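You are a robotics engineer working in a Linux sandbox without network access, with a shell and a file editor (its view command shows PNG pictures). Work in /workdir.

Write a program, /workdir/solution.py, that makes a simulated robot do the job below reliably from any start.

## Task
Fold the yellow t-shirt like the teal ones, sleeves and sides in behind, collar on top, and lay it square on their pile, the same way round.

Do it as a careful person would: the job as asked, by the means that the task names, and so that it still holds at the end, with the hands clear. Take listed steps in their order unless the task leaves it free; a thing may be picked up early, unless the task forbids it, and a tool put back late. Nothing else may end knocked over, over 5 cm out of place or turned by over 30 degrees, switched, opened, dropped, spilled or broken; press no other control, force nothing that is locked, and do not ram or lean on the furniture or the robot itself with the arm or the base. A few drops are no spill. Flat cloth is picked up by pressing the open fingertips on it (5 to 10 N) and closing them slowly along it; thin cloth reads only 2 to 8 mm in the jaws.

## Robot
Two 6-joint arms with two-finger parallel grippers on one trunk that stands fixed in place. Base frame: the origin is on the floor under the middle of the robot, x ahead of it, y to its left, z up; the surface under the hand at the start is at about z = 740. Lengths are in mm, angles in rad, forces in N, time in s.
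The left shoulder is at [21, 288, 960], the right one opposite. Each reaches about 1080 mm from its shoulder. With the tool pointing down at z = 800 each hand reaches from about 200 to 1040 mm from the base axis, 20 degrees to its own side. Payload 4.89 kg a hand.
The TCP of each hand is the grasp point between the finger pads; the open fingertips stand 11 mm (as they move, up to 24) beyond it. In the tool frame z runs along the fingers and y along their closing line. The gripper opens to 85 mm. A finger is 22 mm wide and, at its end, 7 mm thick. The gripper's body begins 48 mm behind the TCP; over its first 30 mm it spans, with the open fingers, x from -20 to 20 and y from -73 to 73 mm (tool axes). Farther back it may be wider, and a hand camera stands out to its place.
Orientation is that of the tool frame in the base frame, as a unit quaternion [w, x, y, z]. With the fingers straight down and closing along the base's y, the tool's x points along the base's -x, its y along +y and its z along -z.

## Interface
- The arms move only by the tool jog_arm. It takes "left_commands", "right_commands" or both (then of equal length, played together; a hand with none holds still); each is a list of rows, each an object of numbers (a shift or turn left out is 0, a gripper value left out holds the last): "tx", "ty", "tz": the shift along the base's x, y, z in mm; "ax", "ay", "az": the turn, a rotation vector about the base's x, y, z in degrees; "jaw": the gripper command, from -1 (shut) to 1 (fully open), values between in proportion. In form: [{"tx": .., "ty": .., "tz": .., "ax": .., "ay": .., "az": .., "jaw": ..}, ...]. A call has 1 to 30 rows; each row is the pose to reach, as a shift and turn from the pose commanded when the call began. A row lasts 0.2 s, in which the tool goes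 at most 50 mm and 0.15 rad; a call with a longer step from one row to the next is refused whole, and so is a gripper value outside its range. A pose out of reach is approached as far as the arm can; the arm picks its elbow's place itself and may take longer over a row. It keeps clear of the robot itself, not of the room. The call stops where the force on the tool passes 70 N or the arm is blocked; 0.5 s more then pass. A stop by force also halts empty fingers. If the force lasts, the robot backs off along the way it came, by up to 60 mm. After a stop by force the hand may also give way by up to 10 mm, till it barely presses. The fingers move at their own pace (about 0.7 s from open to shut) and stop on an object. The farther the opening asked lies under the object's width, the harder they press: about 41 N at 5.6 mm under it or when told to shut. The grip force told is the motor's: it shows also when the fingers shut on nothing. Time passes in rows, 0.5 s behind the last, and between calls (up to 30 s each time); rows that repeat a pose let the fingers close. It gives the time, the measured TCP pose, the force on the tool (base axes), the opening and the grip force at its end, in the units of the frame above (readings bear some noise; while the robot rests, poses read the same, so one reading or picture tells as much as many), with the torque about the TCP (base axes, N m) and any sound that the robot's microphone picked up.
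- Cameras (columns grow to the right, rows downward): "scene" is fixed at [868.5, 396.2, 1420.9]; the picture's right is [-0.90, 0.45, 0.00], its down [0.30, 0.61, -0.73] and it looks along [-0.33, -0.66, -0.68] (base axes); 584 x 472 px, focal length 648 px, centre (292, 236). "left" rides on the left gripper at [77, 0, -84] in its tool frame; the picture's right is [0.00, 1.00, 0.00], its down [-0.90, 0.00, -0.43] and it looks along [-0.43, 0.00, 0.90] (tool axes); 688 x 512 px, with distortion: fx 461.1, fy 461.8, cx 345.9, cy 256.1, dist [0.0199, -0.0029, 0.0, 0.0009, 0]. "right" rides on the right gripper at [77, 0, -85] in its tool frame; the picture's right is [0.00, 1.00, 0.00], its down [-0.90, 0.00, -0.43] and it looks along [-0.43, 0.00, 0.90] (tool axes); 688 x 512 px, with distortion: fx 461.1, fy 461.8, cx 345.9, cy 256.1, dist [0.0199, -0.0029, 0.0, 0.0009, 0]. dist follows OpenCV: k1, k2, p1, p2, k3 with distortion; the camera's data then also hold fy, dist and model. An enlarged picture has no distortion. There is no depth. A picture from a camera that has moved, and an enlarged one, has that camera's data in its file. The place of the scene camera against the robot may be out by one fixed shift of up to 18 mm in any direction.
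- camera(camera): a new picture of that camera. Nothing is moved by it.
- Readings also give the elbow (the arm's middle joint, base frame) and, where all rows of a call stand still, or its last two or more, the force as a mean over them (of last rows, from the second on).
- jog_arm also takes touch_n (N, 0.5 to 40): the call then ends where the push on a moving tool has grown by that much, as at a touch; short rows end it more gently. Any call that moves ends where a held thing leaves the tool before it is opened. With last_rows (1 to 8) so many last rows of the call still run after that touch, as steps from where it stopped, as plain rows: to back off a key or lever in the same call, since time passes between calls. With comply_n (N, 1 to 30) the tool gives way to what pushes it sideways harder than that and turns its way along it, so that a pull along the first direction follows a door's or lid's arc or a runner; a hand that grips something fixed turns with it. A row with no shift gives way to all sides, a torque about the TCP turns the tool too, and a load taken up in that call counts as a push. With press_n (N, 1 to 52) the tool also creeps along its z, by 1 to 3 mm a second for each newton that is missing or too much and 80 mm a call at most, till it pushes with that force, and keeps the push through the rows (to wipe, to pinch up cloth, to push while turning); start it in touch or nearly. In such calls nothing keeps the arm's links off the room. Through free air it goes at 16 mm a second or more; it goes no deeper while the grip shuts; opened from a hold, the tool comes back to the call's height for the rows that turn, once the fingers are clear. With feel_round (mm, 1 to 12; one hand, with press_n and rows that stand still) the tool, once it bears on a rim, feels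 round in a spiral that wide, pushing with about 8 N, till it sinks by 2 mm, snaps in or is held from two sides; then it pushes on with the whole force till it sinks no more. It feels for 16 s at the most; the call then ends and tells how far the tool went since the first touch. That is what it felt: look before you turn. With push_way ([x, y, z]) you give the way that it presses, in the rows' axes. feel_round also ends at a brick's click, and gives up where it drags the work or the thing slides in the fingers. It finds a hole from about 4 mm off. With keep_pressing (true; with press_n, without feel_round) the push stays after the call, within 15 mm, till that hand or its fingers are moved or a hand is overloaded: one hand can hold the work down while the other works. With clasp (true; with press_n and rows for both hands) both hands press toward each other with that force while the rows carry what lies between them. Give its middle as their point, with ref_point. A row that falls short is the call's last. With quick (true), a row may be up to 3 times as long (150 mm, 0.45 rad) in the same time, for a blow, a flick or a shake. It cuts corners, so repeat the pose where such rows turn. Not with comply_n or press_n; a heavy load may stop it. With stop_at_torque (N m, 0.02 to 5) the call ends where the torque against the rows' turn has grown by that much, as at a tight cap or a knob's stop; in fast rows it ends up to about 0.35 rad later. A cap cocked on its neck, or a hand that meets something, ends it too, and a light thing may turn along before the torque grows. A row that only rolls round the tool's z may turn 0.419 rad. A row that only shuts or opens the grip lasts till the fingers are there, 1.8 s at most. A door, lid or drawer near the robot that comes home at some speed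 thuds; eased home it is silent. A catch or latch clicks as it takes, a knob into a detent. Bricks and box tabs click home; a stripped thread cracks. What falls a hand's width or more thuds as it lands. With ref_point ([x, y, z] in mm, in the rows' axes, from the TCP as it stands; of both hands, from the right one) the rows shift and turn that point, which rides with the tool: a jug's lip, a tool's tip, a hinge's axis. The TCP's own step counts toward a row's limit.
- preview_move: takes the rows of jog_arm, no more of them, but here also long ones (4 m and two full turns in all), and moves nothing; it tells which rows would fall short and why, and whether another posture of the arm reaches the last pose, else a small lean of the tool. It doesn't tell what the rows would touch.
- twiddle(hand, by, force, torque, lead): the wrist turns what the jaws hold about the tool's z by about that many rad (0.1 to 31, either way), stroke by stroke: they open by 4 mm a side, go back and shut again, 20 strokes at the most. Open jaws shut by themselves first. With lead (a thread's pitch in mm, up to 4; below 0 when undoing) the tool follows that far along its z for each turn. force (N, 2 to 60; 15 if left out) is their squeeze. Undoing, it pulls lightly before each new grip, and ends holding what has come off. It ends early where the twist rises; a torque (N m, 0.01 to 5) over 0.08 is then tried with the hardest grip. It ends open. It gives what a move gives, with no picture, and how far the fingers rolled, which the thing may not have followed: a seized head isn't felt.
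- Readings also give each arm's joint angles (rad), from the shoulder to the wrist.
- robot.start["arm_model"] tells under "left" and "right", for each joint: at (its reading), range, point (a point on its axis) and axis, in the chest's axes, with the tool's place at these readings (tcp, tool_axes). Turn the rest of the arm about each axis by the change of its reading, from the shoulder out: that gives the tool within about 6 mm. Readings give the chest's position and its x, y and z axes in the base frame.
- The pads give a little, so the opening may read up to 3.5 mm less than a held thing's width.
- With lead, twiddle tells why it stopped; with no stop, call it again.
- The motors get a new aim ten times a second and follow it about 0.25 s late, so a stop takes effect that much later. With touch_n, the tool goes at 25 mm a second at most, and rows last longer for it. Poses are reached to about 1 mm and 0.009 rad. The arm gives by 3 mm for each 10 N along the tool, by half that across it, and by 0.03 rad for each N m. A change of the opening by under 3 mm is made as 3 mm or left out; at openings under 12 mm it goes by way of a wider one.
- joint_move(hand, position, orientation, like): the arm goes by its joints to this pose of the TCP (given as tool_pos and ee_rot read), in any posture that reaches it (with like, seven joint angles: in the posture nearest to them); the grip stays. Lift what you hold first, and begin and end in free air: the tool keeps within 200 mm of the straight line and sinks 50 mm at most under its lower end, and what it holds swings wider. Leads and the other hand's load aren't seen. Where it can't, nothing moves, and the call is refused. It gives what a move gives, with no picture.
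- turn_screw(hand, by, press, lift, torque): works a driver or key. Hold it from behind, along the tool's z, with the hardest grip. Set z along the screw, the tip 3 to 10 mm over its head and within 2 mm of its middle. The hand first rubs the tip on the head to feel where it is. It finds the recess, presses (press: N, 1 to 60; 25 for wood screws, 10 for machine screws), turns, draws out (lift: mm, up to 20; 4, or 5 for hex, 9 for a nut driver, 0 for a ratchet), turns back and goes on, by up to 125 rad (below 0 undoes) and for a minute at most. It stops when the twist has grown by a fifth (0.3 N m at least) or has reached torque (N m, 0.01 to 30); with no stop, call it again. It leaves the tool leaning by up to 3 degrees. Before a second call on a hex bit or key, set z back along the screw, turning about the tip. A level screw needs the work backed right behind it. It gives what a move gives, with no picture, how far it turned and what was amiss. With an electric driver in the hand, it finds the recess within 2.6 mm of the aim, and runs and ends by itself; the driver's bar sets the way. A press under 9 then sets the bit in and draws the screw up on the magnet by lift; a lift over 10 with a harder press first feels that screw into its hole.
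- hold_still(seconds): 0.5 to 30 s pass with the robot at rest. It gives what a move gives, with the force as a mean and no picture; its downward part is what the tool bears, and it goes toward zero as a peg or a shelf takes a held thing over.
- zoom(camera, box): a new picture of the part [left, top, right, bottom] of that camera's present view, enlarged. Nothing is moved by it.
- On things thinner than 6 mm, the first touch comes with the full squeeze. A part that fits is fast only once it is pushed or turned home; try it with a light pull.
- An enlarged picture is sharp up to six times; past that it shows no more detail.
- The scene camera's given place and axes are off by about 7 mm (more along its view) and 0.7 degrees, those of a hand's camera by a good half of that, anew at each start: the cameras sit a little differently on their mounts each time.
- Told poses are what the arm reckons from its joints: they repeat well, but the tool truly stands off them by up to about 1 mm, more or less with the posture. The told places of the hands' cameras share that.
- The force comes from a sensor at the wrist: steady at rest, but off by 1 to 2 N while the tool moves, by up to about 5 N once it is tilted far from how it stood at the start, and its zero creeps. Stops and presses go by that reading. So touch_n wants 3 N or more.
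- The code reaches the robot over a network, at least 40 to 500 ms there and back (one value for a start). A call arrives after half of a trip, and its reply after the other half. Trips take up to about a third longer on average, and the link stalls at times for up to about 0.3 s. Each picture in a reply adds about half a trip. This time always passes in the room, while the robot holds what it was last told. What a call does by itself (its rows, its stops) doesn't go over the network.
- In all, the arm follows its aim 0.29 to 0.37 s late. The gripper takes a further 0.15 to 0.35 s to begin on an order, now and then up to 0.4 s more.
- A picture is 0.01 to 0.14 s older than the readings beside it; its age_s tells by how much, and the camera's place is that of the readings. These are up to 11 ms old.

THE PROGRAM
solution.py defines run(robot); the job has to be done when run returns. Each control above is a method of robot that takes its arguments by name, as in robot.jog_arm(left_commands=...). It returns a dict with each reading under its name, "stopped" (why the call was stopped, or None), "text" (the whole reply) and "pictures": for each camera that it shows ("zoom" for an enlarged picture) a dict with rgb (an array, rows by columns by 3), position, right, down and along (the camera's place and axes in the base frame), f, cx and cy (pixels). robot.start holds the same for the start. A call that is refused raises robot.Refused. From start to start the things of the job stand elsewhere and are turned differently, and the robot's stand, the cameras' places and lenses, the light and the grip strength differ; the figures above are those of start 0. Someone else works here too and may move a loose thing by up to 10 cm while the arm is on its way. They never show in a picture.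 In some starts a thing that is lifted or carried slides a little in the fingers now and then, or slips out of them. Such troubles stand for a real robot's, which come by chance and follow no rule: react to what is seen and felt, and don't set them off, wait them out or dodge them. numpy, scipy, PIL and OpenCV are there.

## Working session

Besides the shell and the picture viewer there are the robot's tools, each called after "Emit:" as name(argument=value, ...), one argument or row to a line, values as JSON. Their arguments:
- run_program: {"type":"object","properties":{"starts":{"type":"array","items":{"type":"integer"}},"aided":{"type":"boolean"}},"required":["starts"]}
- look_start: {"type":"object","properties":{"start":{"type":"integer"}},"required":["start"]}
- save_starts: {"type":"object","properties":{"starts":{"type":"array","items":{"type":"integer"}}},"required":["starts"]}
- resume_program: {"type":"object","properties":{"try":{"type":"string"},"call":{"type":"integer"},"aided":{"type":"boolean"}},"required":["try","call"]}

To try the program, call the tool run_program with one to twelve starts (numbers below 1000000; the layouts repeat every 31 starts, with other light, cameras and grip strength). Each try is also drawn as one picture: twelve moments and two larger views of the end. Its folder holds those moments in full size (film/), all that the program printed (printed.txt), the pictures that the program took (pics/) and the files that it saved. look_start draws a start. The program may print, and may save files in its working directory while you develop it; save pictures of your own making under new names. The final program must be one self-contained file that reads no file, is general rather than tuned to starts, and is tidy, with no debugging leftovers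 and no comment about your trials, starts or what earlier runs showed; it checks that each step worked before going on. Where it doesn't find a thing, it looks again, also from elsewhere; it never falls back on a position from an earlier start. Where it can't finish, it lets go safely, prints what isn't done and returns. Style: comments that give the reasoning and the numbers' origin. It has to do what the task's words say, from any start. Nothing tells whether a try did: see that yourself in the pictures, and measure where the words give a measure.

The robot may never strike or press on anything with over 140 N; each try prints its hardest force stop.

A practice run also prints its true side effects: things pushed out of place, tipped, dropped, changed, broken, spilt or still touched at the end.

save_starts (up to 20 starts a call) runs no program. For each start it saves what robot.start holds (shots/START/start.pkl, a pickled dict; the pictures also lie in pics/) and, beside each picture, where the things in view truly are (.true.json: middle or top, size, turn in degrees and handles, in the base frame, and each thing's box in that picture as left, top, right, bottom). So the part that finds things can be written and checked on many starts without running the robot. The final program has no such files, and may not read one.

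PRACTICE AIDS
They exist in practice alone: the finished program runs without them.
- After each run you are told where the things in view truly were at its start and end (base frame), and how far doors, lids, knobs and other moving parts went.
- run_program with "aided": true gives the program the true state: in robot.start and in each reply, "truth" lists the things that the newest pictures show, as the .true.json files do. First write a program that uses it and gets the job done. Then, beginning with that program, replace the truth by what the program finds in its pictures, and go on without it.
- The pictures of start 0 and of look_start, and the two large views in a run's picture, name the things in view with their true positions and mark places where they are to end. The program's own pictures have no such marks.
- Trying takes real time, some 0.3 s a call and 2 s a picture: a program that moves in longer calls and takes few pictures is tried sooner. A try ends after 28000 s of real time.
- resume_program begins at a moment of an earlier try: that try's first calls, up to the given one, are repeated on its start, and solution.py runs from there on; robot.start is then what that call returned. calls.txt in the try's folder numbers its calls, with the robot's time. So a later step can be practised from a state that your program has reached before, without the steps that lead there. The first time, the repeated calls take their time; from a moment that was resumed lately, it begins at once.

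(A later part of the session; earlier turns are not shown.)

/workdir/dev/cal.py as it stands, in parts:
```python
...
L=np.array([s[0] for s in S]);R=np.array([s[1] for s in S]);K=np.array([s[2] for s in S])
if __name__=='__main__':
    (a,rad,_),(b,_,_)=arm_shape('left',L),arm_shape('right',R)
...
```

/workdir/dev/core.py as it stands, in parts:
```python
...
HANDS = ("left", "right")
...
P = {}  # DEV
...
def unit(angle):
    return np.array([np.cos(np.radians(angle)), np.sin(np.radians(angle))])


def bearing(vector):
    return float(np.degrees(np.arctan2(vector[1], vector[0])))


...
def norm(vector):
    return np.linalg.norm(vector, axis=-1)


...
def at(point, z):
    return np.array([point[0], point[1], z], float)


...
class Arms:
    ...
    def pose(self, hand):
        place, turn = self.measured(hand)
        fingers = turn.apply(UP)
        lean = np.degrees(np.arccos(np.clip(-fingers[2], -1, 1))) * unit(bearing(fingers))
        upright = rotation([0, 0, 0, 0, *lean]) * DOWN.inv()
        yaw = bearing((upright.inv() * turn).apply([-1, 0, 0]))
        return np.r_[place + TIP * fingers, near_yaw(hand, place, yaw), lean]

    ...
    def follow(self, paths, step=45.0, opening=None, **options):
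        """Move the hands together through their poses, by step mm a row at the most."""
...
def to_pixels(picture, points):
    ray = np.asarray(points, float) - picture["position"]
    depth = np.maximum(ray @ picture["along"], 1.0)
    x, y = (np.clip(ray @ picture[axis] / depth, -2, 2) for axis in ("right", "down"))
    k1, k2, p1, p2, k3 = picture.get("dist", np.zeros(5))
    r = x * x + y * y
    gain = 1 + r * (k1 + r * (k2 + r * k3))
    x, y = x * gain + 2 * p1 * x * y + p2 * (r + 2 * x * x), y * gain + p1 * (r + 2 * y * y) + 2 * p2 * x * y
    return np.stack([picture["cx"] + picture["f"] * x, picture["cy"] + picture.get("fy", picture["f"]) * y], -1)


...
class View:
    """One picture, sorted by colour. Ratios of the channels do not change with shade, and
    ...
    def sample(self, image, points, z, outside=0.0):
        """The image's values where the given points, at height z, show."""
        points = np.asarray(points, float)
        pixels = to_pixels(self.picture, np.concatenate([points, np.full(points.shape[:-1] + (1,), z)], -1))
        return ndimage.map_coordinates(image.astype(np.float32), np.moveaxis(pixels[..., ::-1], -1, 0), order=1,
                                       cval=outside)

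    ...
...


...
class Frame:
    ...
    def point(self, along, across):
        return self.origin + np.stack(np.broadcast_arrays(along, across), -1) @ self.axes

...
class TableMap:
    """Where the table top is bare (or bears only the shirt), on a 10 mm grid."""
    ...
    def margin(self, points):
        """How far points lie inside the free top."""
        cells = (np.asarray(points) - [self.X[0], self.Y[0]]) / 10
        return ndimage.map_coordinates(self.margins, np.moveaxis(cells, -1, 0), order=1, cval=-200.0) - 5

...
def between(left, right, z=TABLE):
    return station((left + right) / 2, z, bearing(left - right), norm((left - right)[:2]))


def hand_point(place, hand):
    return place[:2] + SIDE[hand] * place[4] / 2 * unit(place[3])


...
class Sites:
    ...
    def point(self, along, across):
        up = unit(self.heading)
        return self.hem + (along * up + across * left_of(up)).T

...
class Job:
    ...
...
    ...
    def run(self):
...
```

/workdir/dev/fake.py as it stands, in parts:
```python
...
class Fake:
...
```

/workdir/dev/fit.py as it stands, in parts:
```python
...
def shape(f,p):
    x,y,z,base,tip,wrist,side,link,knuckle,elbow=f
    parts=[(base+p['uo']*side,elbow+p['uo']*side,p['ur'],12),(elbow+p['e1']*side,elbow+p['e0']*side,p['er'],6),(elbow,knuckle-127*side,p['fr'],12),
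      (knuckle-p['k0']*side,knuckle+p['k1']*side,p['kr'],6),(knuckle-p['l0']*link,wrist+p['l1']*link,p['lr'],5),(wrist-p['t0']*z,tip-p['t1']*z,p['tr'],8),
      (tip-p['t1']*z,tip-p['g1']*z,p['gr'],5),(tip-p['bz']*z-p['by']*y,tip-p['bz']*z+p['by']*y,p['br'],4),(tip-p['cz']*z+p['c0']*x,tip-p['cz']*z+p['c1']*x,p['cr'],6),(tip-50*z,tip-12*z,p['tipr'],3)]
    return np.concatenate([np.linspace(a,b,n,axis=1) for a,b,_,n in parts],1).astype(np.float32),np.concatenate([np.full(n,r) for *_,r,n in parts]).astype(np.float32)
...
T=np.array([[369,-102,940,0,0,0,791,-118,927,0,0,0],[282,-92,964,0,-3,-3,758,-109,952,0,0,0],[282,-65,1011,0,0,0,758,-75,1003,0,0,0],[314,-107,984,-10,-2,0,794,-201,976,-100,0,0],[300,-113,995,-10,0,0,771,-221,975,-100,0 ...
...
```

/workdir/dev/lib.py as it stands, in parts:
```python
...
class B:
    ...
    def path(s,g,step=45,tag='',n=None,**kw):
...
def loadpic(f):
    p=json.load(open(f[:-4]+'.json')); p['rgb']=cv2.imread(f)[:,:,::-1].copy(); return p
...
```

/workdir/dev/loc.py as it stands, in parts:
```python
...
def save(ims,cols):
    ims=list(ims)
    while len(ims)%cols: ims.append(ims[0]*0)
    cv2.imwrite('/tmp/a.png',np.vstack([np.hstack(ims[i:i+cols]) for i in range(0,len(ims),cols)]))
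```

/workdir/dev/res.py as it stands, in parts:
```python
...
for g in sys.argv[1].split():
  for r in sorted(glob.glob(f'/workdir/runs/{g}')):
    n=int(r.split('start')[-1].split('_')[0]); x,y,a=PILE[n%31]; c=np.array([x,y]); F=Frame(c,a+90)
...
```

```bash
        """Draw the hands apart till the cloth is taut (4 N), and give their station, eased off a little."""
        def present():
            left, right = (self.arms.pose(hand) for hand in HANDS)
            return between(left[:2], right[:2], left[2])

        line, span = present()[3:5]
        steps = np.arange(1, max(3, 1 + int((CUFF_SPAN + 100 - span) / 30)))
        self.arms.jog(touch_n=4, **{hand + "_commands": [
            jog_row(at(SIDE[hand] * 15 * k * unit(line), 0), np.zeros(3), None) for k in steps] for hand in HANDS})
        note("stretch", span, present()[4])  # DEV
        return present() - [0, 0, 0, 0, 32, 0]

    # ------------------------------------------------------------ from a heap to a flat shirt

    def fetch(self, shirt):
        """Bring a shirt that two hands cannot open where it lies to the bench, hanging loose."""
        note("FETCH")  # DEV
        point, self.line = shirt.centre, None
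        if self.ground(point) > TABLE:
            point = point + 50 * self.pile.frame.axes[0]
        if shirt.depth(point) < 15:
            point = shirt.grip_near(shirt.points[norm(shirt.points - point).argmin()])
        plan = plan_fetch(point, self.ground(point, 40) + 25, self.bench)
        self.pinch(plan)
        self.spot = self.bench.point(LENGTH / 2, 0)
        self.carry(plan.paths, 45)

    def open_by_ends(self, shirt):
        """Hang the shirt by two far ends and lay it out. The cuffs are the pair that leaves the hem open.
        If the last pair did not, what hung lowest then is a cuff or a hem corner: it is taken next, with
        the point farthest from it. From any pair, that leads to the cuffs within three rounds."""
        apart = norm(shirt.points[:, None] - shirt.points)
        first = apart.max(1).argmax() if self.line is None else np.abs(
            (shirt.points - self.line[:2]) @ unit(self.line[3] + 90)).argmax()
        grips = [shirt.grip_near(shirt.points[k], 28 + 8 * self.misses) for k in (first, apart[first].argmax())]
        note("OPEN", grips)  # DEV
        pinches = [pinch for pinch in (between(*grips), between(*grips[::-1])) if abs(pinch[3] - 90) < 115]
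        if pinches[0][4] < 140 or self.misses > 2 or max(map(self.ground, grips)) > TABLE:
            return self.fetch(shirt)
        plan, end, way = min((plan_swap(self.table, pinch, CUFF_SPAN, CUFF_DROP, False) for pinch in pinches),
                             key=lambda option: option[0].cost)
        if plan.room < -12:
            return self.fetch(shirt)
        self.pinch(plan)
        self.spot, self.line = end[:2] - 150 * unit(way), None
        self.arms.follow({hand: [path[1], np.r_[path[2][:4], path[3][4:]]] for hand, path in plan.paths.items()})
        paths = {hand: path[3:] for hand, path in plan.paths.items()}
        if all(map(self.arms.holds, HANDS)):
            raised = self.stretch()
            end[4] = raised[4]
            paths = plan_carry([raised] + lay_from(raised, CUFF_DROP, end, way),
                               begin={hand: self.arms.pose(hand) for hand in HANDS}).paths
            if P.get("dropopen"): self.arms.set_jaws({P.pop("dropopen"): 40})  # DEV
        if self.carry(paths, 45):
            self.line = end

    def spread(self, shirt, hem, first, second):
        """Hang the shirt by its hem and lay it on the bench. For it to land face down, the right hand needs
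        the corner left of the heading if it lies face down now, else the other. Where the arms would
        have to cross for that, it is first laid where they need not."""
        inset = INSET + 4 * self.misses
        grips = [corner + inset * (hem.axes[0] + side * hem.axes[1]) for corner, side in ((first, -1), (second, 1))]
        if not face_up(shirt, hem):
            grips.reverse()
        pinch, span = between(*grips), WIDTH - 2 * inset + 6  # the hem gives, and lies smoother for a light pull
        end, way = hem_station(self.bench, span=max(span, pinch[4])), self.bench.heading + 180
        note("SPREAD", pinch.round(), "face up", face_up(shirt, hem))  # DEV
        plan = plan_carry(hang_and_lay(pinch, HEM_DROP, end, way, P.get("laytrail", 0)), square_to(pinch[3]))
        if plan.room < -12:
            note("swap", plan.room)  # DEV
            plan, end, way = plan_swap(self.table, between(*grips[::-1]), end[4], HEM_DROP, True)
        if plan.room < -12 or self.misses > 2:
            return self.open_by_ends(shirt)
        self.pinch(plan)
        self.spot, self.line = end[:2] - (LENGTH / 2 - INSET) * unit(way), None
        if P.get("drophem"):  # DEV
            self.arms.follow({h: p[1:4] for h, p in plan.paths.items()}); self.arms.set_jaws({P.pop("drophem"): 40}); return self.carry(plan.paths, 45, 4)  # DEV
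        self.carry(plan.paths, 45)

    # ------------------------------------------------------------ from a flat shirt to the pile

    def turn_over(self, moves, way, height, gap=30.0):
        plan = plan_fold(moves, way, height)
        self.pinch(plan, gap)
        self.carry(plan.paths, 30)

    def side_moves(self, shirt, side):
        """The moves that turn in what is still out of one side: its hem corner, its cuff or both."""
        frame, moves = self.folding, []
        # The folded shirt spreads by about 10 mm when it is lifted, so the strip is made narrower than the pile.
        half = P.get("half", 88)
        hem, _ = frame.ends(shirt, side * 110, 20)
        corner = frame.edge(shirt, side, max(hem, 0) + 35, 10)[0]
        if corner > half + 25:
            moves.append(side_move(frame, side, max(hem, 0) + 24, corner - 16 - 3 * self.misses, P.get("hhalf", 86)))
        local = frame.local(shirt.points) * [1, side]
        tip = np.where(local[:, 0] > 220, local[:, 1], 0).argmax()
        if local[tip, 1] > half + 25:
            along, across = frame.local(shirt.grip_near(shirt.points[tip], 42 + 6 * self.misses)) * [1, side]
            # The pinch and the bend take up about 10 mm of the sleeve's length.
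            moves.append(side_move(frame, side, along, across, half + 5))
        return moves

    def halve(self, strip):
        """Turn the hem up so that the fold comes 220 mm below the collar's top; it grows to the pile's
        229 mm when it is hung by that fold. The pinch and the bend take up 12 mm."""
        frame = self.folding
        landing = 2 * (frame.ends(strip)[1] - P.get("folded", 220)) - 12
        moves = []
        for side in (1, -1):
            across = side * (frame.edge(strip, side, frame.ends(strip)[0] + 35)[0] - 22)
            along = frame.ends(strip, across, 8)[0] + INSET + 3 * self.misses
            moves.append((frame.point(along, across), frame.point(landing - along, across)))
        self.turn_over(moves, frame.heading + 180, 26, gap=36)

    def stack(self, packet):
        frame = self.folding
        fold = max(frame.ends(packet, across, 10)[0] for across in (65, -65))
        self.find_pile()
        plan = plan_stacking(packet, Frame(frame.point(fold, 0), frame.heading), self.pile)
        self.pinch(plan, P.get("sgap", 44))
        self.spot, self.folding = self.pile.centre, None
        # In one go and briskly: while it hangs, the sides slowly swing open.
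        self.carry(plan.paths, P.get("sstep", 48))

    def fold(self, shirt):
        """Do the fold that the outline calls for. Tells whether it called for one."""
        frame = self.folding
        begin, top = frame.ends(shirt)
        self.folds += 1
        if self.folds > 9 or not top - begin > 150:
            return False
        along = np.linspace(begin + 25, top - 65, 13)
        note("FOLD", np.round([begin, top]), [frame.edge(shirt, side, along).round().tolist() for side in (1, -1)])  # DEV
        whole = top - begin > LENGTH - 50
        for side in (1, -1):
            moves = self.side_moves(shirt, side) if whole else []
            if moves:
                self.turn_over(moves, frame.heading + 90 * side, 20)
                return True
        # Both sides are in. Only a strip or packet near the pile's size can end up neat.
        if not np.all(np.abs(frame.widths(shirt, along) - 180) < 30):
            return False
        self.folding = frame.centred(shirt, along)
        if whole:
            self.halve(shirt)
        elif abs(top - begin - 222) < 28:
            self.stack(shirt)
        else:
            return False
        return True

    # ------------------------------------------------------------ the whole

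    def advance(self, shirt):
        """Do the step that the shirt's present state calls for."""
        if self.folding and self.fold(shirt):
            return
        hem = self.folding is None and find_hem(shirt)
        body = hem and not face_up(shirt, hem[0]) and body_frame(shirt, hem[0])
        self.folding = None
        if body and abs(wrap(body.heading - self.bench.heading)) < 25:
            note("frame", body.origin, body.heading)  # DEV
            self.folding, self.folds = body, 0
            self.fold(shirt)
        elif hem:
            self.spread(shirt, *hem)
        else:
            self.open_by_ends(shirt)

    def run(self):
        """Work till the shirt lies neatly on the pile, and give what is not done."""
        undone = ["the shirt is not on the pile"]
        for step in range(P.get("steps", self.STEPS)):
            try:
                if self.table is None:
                    self.survey()
                shirt = self.find_shirt()
                if self.ground(shirt.centre) > TABLE:
                    undone = self.pile.faults(shirt)
                    note("FAULTS", undone, self.robot.camera(camera="scene").get("truth"))  # DEV
                    if P.pop("redo", 0): undone = ["test"]  # DEV
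                    elif P.get("once"): break  # DEV
                    # Taking it off again is only worth it with enough steps left to fold it anew.
                    if not undone or step > self.STEPS - 16:
                        break
                    undone = ["the shirt is not on the pile"]
                    self.fetch(shirt)
                else:
                    self.advance(shirt)
            except (Setback, self.robot.Refused) as setback:
                print("Setback:", setback)
                note("SETBACK", setback)  # DEV
                self.let_go()
        return undone
E
python - <<'E'
s=open('/workdir/src/c_vision.py').read()
s=s.replace('''        return self.patch(self.cloth(self.yellow), z)
''','''        return self.patch(self.cloth(self.yellow), z)

    def pile(self):
        return self.patch(self.cloth(self.teal), PILE_EDGE)
''')
open('/workdir/src/c_vision.py','w').write(s)
E
cat dev/fake.py; sh dev/build.sh; python -c "
import sys; sys.path.insert(0,'dev'); import core"
```

```text
"kinematic stand-in for the robot: checks row limits and room, no cloth"
import sys,pickle; sys.path.insert(0,'/workdir/dev')
import core; from core import *
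class Fake:
    class Refused(Exception): pass
    def __init__(s,n):
        s.start=pickle.load(open(f'/workdir/shots/{n}/start.pkl','rb')); s.st=dict(s.start); s.worst=99; s.t=0; s.a=Arms(s); s.a.reading=s.st
    def jog_arm(s,**kw):
        B={h:s.a.measured(h) for h in HANDS}; n=len(kw.get('left_commands') or kw['right_commands']); assert n<=30; s.t+=0.2*n+0.7
        for i in range(n):
            for h in HANDS:
                if h+'_commands' not in kw: continue
                r=kw[h+'_commands'][i]; p=B[h][0]+[r.get(k,0) for k in ('tx','ty','tz')]; R=Rotation.from_rotvec([r.get(k,0) for k in ('ax','ay','az')],degrees=True)*B[h][1]
                p0,R0=s.a.measured(h); assert norm(p-p0)<=50 and (R*R0.inv()).magnitude()<=0.15,(norm(p-p0),(R*R0.inv()).magnitude())
                s.st[h+'_tool_pos']=p; s.st[h+'_ee_rot']=np.roll(R.as_quat(),1)
                if 'jaw' in r: s.st[h+'_width']=max(3,(r['jaw']+1)*42.5)
            rm=joint_room(*(s.a.pose(h)[None] for h in HANDS))[0,0]; s.worst=min(s.worst,rm)
            if rm<-5:
                import traceback
                print('   LOW',round(rm),[f.name for f in traceback.extract_stack()[-6:-2]],i,n,[(np.round(s.a.pose(h)).astype(int).tolist(),round(arm_shape(h,s.a.pose(h)[None])[2][0])) for h in HANDS])
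        return dict(s.st)
    def camera(s,camera): return s.start
```

```bash
cd /workdir; cat > dev/dry.py <<'E'
import sys,os,time,glob,re; sys.path.insert(0,'/workdir/dev')
import core; from core import *; from data import D; from fake import Fake; from lib import loadpic
def pic(f):
    p=loadpic('/workdir/runs/'+f); return {k:np.array(v) if isinstance(v,list) else v for k,v in p.items()}
def moved(p,o,h,o2,h2):
    R=Rotation.from_rotvec([0,0,h2-h],degrees=True); q=dict(p)
    q['position']=R.apply(p['position']-at(o,0))+at(o2,0)
    for k in ('right','down','along'): q[k]=R.apply(p[k])
    return q
LAID=(pic('006_start62/pics/013_right.png'),[744,-259],182)
ST=[(pic(f'016_start11/pics/{k}_right.png'),[767.17,-171.61],179.75) for k in ('059','077','097','114')]
DONE=(pic(sorted(glob.glob('/workdir/runs/019_start11/pics/*t.png'))[-1][14:]),[481.57,185.42],-20.16)
def dry(n,par={},verbose=False):
    core.P.clear(); core.P.update(par); rng=np.random.default_rng(n+par.get('seed',0)*100); out=[]
    def note(*a):
        t=re.sub(r"np.float\d+|array|(?<=\.\d)\d+","",' '.join(map(str,a)).replace('\n',''))
        if verbose or a[0] in ('SETBACK','swap','FETCH'): print('   ',t[:260])
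        if a[0]=='plan': out.append(f'{a[1]}/{a[2]}')
        if a[0]=='benches': out.append(str(a[1]).replace('array',''))
    core.note=note
    d=D(n); f=Fake(n); j=Job(f); S=dict(pic=d['heap'],q=list(d['survey']),k=0)
    def shot(c):
        if S['q']: return View(S['q'].pop(0))
        return View(d['pile'] if S.get('pile') else S['pic'])
    j.shot=shot; TableMap.outdated=lambda s,v:False
    fp=j.find_pile
    def find_pile(): S['pile']=1; fp(); S['pile']=0
    j.find_pile=find_pile
    def wrapm(name,after):
        m=getattr(j,name)
        def g(*a,**k): r=m(*a,**k); after(); return r
        setattr(j,name,g)
    def laid():
        if j.line is None: S['pic']=moved(*LAID,j.bench.point(100,0),90); return
        way=bearing(j.line[:2]-j.spot); S['pic']=moved(*LAID,j.line[:2]-305*unit(way)+rng.normal(0,14,2),way+rng.normal(0,4))
    def flat():
        if norm(j.spot-j.bench.point(212,0))>20: S['pic']=moved(*LAID,j.spot+212*unit(S['way']),S['way']+180); return
        S['F']=j.bench.origin+rng.normal(0,8,2),j.bench.heading+rng.normal(0,2); S['pic']=moved(*ST[0],*S['F']); S['k']=0
    ps=core.plan_swap
    def plan_swap(*a): r=ps(*a); S['way']=r[2]; return r
    core.plan_swap=plan_swap
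    def fold(): S['k']+=1; S['pic']=moved(*ST[S['k']],*S['F'])
    def done(): S['pic']=moved(*DONE,j.pile.centre,j.pile.frame.heading)
    wrapm('open_by_ends',laid); wrapm('spread',flat); wrapm('turn_over',fold); wrapm('stack',done)
    def stretch():
        s=between(*(j.arms.pose(h)[:2] for h in HANDS),j.arms.pose('left')[2]); s[4]=rng.uniform(465,520)
        j.arms.follow({h:[np.r_[hand_point(s,h),j.arms.pose(h)[2:]]] for h in HANDS}); s[4]-=32; return s
    j.stretch=stretch; core.P.setdefault('steps',10)
    t=time.time()
    try: r=j.run()
    finally: core.plan_swap=ps
    print(n,'worst',round(f.worst),'robot s',round(f.t),'cpu',round(time.time()-t),r,*out,flush=True)
if __name__=='__main__':
    for n in eval(sys.argv[1]): dry(n,eval(sys.argv[2]) if len(sys.argv)>2 else {},len(sys.argv)>3)
E
cd /tmp; OMP_NUM_THREADS=1 python /workdir/dev/dry.py "[11]" "{}" v | grep -v "jog"
```

```text
    benches (45, ([ 760., -240.]), 170.0) (52, ([ 760., -180.]), 180.0) (69, ([680., -20.]), 250.0)
    bench [ 760. -240.] 170.0 pile [482.4 185.9]
    shirt [757. -30.] 28641 True
    OPEN [([ 813.5, -121.5]), ([711.4,  69.3])]
    plan 61 12 {'left': [[711, 69, 740, -62, 0, 0], [308, -362, 754, -10, -14, 0]], 'right': [[814, -122, 740, -62, 0, 0], [746, -439, 754, -10, 0, 0]]}
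    held True
    shirt [ 571. -243.] 107474 True
    hem? [ 763. -436.] [ 747. -115.] {'bow': (46.6), 'width': (321.6), 'seam': (0.0), 'flaw': (68.9)} [[148.0, 134.0, 115.0], [182.0, 197.0, 210.0]]
    hem? [ 747. -115.] [451. -52.] {'bow': (7.2), 'width': (302.6), 'seam': (0.1), 'flaw': (14.3)} [[158.0, 162.0, 162.0], [159.0, 159.0, 158.0]]
    hem? [451. -52.] [ 305. -321.] {'bow': (56.7), 'width': (306.1), 'seam': (0.0), 'flaw': (73.8)} [[175.0, 192.0, 208.0], [154.0, 122.0, 113.0]]
    hem? [ 305. -321.] [ 548. -383.] {'bow': (16.2), 'width': (250.6), 'seam': (0.0), 'flaw': (93.6)} [[75.0, 49.0, 51.0], [329.0, 272.0, 269.0]]
    SPREAD [ 595. -101.  740.  -12.  267.    0.] face up True
    plan 19 22 {'left': [[726, -129, 740, -12, 0, 0], [767, -98, 754, 80, 0, 0]], 'right': [[465, -74, 740, -12, 0, 0], [718, -376, 754, 80, 0, 0]]}
    held True
    shirt [ 551. -215.] 136507 False
    hem? [ 404. -424.] [ 736. -387.] {'bow': (59.7), 'width': (333.5), 'seam': (0.0), 'flaw': (113.9)} [[186.0, 198.0, 212.0], [189.0, 206.0, 221.0]]
    hem? [ 478. -392.] [ 736. -387.] {'bow': (37.7), 'width': (257.4), 'seam': (0.0), 'flaw': (123.0)} [[240.0, 258.0, 272.0], [145.0, 157.0, 167.0]]
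    hem? [ 736. -387.] [781. -94.] {'bow': (9.9), 'width': (296.4), 'seam': (0.2), 'flaw': (18.7)} [[157.0, 157.0, 158.0], [150.0, 149.0, 151.0]]
    hem? [443.  10.] [ 327. -225.] {'bow': (27.1), 'width': (261.5), 'seam': (0.0), 'flaw': (86.8)} [[128.0, 116.0, 132.0], [192.0, 238.0, 275.0]]
    hem? [ 342. -133.] [ 404. -424.] {'bow': (33.7), 'width': (297.6), 'seam': (0.0), 'flaw': (80.3)} [[207.0, 255.0, 243.0], [137.0, 106.0, 128.0]]
    body [308. 308. 308. 307. 306. 306. 306. 306. 306. 307. 307. 307. 308. 309. 309. 310. 309.] ((-9.9), (428.6)) 136507.0
    sleeves [(232.4), (202.8)]
    frame [ 757.6 -244.2] 171.1
    FOLD [-10. 429.] [[155.0, 154.0, 153.0, 153.0, 153.0, 155.0, 154.0, 153.0, 162.0, 206.0, 230.0, 221.0, 170.0], [155.0, 155.0, 153.0, 153.0, 153.0, 154.0, 155.0, 155.0, 155.0, 176.0, 186.0, 199.0, 184.0]]
    plan 0 15 {'right': [[713, -377, 740, -9, 0, 0], [729, -274, 760, -9, -6, -41]], 'left': [[415, -403, 740, -9, 0, 0], [450, -173, 760, -9, -6, -41]]}
    held True
    shirt [ 564. -181.] 107927 True
    FOLD [-15. 424.] [[92.0, 96.0, 98.0, 99.0, 98.0, 98.0, 96.0, 97.0, 97.0, 95.0, 95.0, 95.0, 93.0], [152.0, 153.0, 152.0, 152.0, 154.0, 154.0, 156.0, 155.0, 156.0, 176.0, 186.0, 199.0, 188.0]]
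    plan 0 24 {'right': [[755, -105, 740, -9, 0, 0], [739, -206, 760, -9, 6, 41]], 'left': [[453, -14, 740, -9, 0, 0], [426, -187, 760, -9, 6, 41]]}
    held True
    shirt [ 560. -210.] 78026 True
    FOLD [-15. 421.] [[82.0, 87.0, 90.0, 91.0, 91.0, 91.0, 91.0, 91.0, 92.0, 90.0, 90.0, 88.0, 88.0], [91.0, 92.0, 93.0, 93.0, 94.0, 94.0, 96.0, 97.0, 96.0, 96.0, 97.0, 98.0, 98.0]]
    plan 53 18 {'right': [[742, -305, 740, 81, 0, 0], [368, -244, 766, 81, 10, -10]], 'left': [[768, -175, 740, -99, -3, -16], [385, -113, 766, -99, 41, -7]]}
    held True
    shirt [ 452. -193.] 39293 True
    FOLD [205. 425.] [[94.0, 94.0, 94.0, 94.0, 94.0, 95.0, 94.0, 94.0, 94.0, 93.0, 93.0, 94.0, 96.0], [95.0, 94.0, 94.0, 95.0, 95.0, 96.0, 96.0, 96.0, 96.0, 97.0, 97.0, 96.0, 96.0]]
    pile [481.6 185.1] -19.8 218.1 179.3
    plan 15 26 {'left': [[552, -135, 757, -100, -20, 3], [418, 285, 804, -110, 10, -10]], 'right': [[528, -278, 757, 80, -20, 3], [369, 149, 804, 70, 28, -10]]}
    held True
    shirt [478. 186.] 40135 True
    RESULT [ -3. 224.] [[86.0, 90.0, 90.0, 93.0, 95.0, 96.0, 96.0, 97.0, 98.0, 100.0, 100.0, 98.0], [100.0, 102.0, 99.0, 95.0, 92.0, 93.0, 95.0, 97.0, 97.0, 97.0, 97.0, 93.0]] [2. 1. 1. 2. 5. 7.] size -2 3 12 print 2459.8 teal None
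    FAULTS [] None
11 worst 6 robot s 140 cpu 31 [] (45, ([ 760., -240.]), 170.0) 61/12 19/22 0/15 0/24 53/18 15/26
```

```bash
cd /tmp; export OMP_NUM_THREADS=1 OPENBLAS_NUM_THREADS=1; (python /workdir/dev/dry.py "range(0,31,2)" > d0.txt 2>&1 &); timeout 570 python /workdir/dev/dry.py "range(1,31,2)" > d1.txt 2>&1; sleep 5; cat d0.txt d1.txt | cut -c1-230
```

```text
   LOW -9 ['turn_over', 'pinch', 'travel', 'follow'] 22 24 [([511, -361, 815, 3, 8, 0], 26), ([798, -276, 815, 3, 0, 0], 122)]
0 worst -9 robot s 145 cpu 26 [] (26, ([ 820., -140.]), 180.0) 71/16 0/25 19/9 0/17 13/15 19/22
2 worst 1 robot s 157 cpu 33 [] (41, ([720.,  80.]), 240.0) 45/10 67/5 0/24 11/24 82/8 46/15
4 worst 7 robot s 151 cpu 31 [] (12, ([720., 120.]), 230.0) 56/17 28/14 0/24 0/24 13/19 49/15
6 worst 11 robot s 140 cpu 18 [] (0, ([720.,   0.]), 180.0) 69/15 0/47 0/24 0/24 0/28 173/13
8 worst 5 robot s 150 cpu 34 [] (61, ([740.,  60.]), 240.0) 43/17 102/13 0/24 11/24 92/7 35/15
10 worst 5 robot s 150 cpu 34 [] (34, ([700.,  60.]), 230.0) 51/17 11/7 0/24 0/21 101/16 28/11
    swap -12.5
    swap -35.7
    swap -35.7
    swap -35.7
    swap -35.7
    swap -35.7
    swap -35.7
    swap -35.7
    swap -35.7
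12 worst 7 robot s 228 cpu 91 ['the shirt is not on the pile'] (134, ([740.,  60.]), 260.0) 75/18 97/14 133/14 133/14 133/14 133/14 133/14 133/14 133/14 133/14
14 worst 1 robot s 141 cpu 32 [] (43, ([ 780., -240.]), 170.0) 66/12 20/14 0/21 0/24 45/18 23/16
16 worst 8 robot s 139 cpu 25 [] (5, ([ 800., -180.]), 170.0) 51/25 0/41 0/24 0/24 17/15 57/23
18 worst 3 robot s 141 cpu 24 [] (0, ([800.,  40.]), 180.0) 106/17 0/22 7/10 0/18 0/28 112/11
20 worst 7 robot s 147 cpu 33 [] (22, ([720.,  80.]), 230.0) 37/25 11/12 0/24 3/14 29/8 30/22
    swap -32.0
    swap -32.0
    swap -32.0
    swap -32.0
    swap -32.0
    swap -32.0
    swap -32.0
    swap -32.0
    swap -32.0
22 worst 15 robot s 239 cpu 79 ['the shirt is not on the pile'] (177, ([660., -60.]), 260.0) 87/12 102/16 102/16 102/16 102/16 102/16 102/16 102/16 102/16 102/16
24 worst 4 robot s 139 cpu 20 [] (0, ([800., -60.]), 180.0) 95/15 0/47 0/16 0/24 0/28 61/17
1 worst 1 robot s 153 cpu 33 [] (80, ([660., -60.]), 240.0) 43/17 265/1 20/13 15/17 116/24 52/4
   LOW -6 ['g', 'spread', 'carry', 'follow'] 4 22 [([345, -418, 1172, -20, 0, -28], 30), ([610, -515, 1172, 160, 0, -56], -6)]
3 worst -6 robot s 150 cpu 34 [] (57, ([640., -20.]), 250.0) 56/17 461/-6 0/24 5/19 118/16 94/14
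    swap -12.2
    swap -46.3
    swap -46.3
    swap -46.3
    swap -46.3
    swap -46.3
    swap -46.3
    swap -46.3
    swap -46.3
5 worst 8 robot s 227 cpu 86 ['the shirt is not on the pile'] (110, ([720.,  60.]), 260.0) 83/20 83/8 116/18 116/18 116/18 116/18 116/18 116/18 116/18 116/18
7 worst 10 robot s 141 cpu 36 [] (8, ([ 740., -240.]), 160.0) 37/20 0/35 0/24 0/24 17/18 40/19
   LOW -6 ['g', 'spread', 'carry', 'follow'] 2 20 [([385, -418, 1172, -20, 0, -28], 16), ([650, -515, 1172, 160, 0, -56], -6)]
9 worst -6 robot s 149 cpu 33 [] (69, ([680., -20.]), 250.0) 57/8 451/-6 10/11 11/18 119/17 86/16
11 worst 6 robot s 140 cpu 34 [] (45, ([ 760., -240.]), 170.0) 61/12 19/22 0/15 0/24 53/18 15/26
13 worst 0 robot s 147 cpu 32 [] (77, ([ 760., -200.]), 180.0) 53/12 0/36 40/13 12/14 38/16 0/39
15 worst 3 robot s 140 cpu 25 [] (0, ([780., -40.]), 180.0) 95/16 0/47 0/24 0/24 0/28 121/13
17 worst 3 robot s 153 cpu 29 [] (29, ([740.,  80.]), 230.0) 56/17 64/3 0/24 2/15 26/9 33/22
   LOW -7 ['advance', 'g', 'open_by_ends', 'follow'] 7 9 [([675, -176, 1054, -21, 2, -2], -7), ([810, -343, 1054, -51, 12, 0], 131)]
   LOW -22 ['advance', 'g', 'open_by_ends', 'follow'] 8 9 [([655, -175, 1090, -18, 0, 0], -22), ([801, -335, 1090, -48, 14, 0], 132)]
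19 worst -22 robot s 147 cpu 23 [] (248, ([ 820., -160.]), 180.0) 160/18 26/23 30/16 2/13 33/14 0/41
21 worst 1 robot s 143 cpu 21 [] (0, ([800., -60.]), 180.0) 109/16 0/47 0/24 0/24 0/28 189/1
    swap -24.5
23 worst -1 robot s 171 cpu 36 [] (57, ([700.,   0.]), 240.0) 43/17 69/14 96/0 34/6 14/17 114/18 67/6
25 worst 7 robot s 140 cpu 32 [] (20, ([ 780., -220.]), 170.0) 81/19 0/36 0/17 0/24 43/14 19/17
27 worst 12 robot s 143 cpu 20 [] (0, ([780., -80.]), 180.0) 56/15 19/27 0/20 0/24 0/28 90/16
29 worst 7 robot s 150 cpu 27 [] (20, ([700.,  80.]), 230.0) 51/20 18/10 0/24 0/24 44/15 45/17
```

```bash
cd /tmp; cat d0.txt | tail -8 | cut -c1-200; cat > /workdir/dev/maps.py <<'E'
import sys; sys.path.insert(0,'/workdir/dev')
from core import *; from data import *; import core; from loc import save
ims=[]
for n in eval(sys.argv[1]):
    d=D(n); V=[View(p) for p in d['survey']]; T=TableMap(V); res=4
    G=np.stack(np.meshgrid(np.arange(1250,100,-res),np.arange(900,-900,-res),indexing='ij'),-1).astype(float)
    acc=np.zeros(G.shape[:2]+(3,)); w=np.zeros(G.shape[:2])+1e-6
    for v in V:
        s=v.sample(~ndimage.binary_dilation(v.hidden,iterations=8),G,740)>.5
        acc+=s[...,None]*np.stack([v.sample(v.picture['rgb'][...,c],G,740) for c in (2,1,0)],-1); w+=s
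    im=(acc/w[...,None]).astype(np.uint8); m=T.margin(G); im[np.abs(m)<3]=(0,0,255)
    for x in range(200,1250,100):
        for y in range(-800,801,100): cv2.circle(im,((900-y)//res,(1250-x)//res),1 if y else 2,(255,255,255),-1)
        cv2.putText(im,str(x),(0,(1250-x)//res+4),0,0.35,(255,255,255),1)
    cv2.putText(im,str(n),(40,20),0,0.7,(255,0,0),2); ims.append(im)
save(ims,4)
E
python /workdir/dev/maps.py "[5,12,22,19,26,28,3,9,1,23,8,2]"
```

```text
24 worst 4 robot s 139 cpu 20 [] (0, ([800., -60.]), 180.0) 95/15 0/47 0/16 0/24 0/28 61/17
    FETCH
    FETCH
    FETCH
    FETCH
    FETCH
    FETCH
26 worst 12 robot s 230 cpu 27 ['the shirt is not on the pile'] (220, ([820., 140.]), 200.0) 102/19 0/20 41/22 0/20 19/15 19/15 19/15 19/15 19/15 19/15
```

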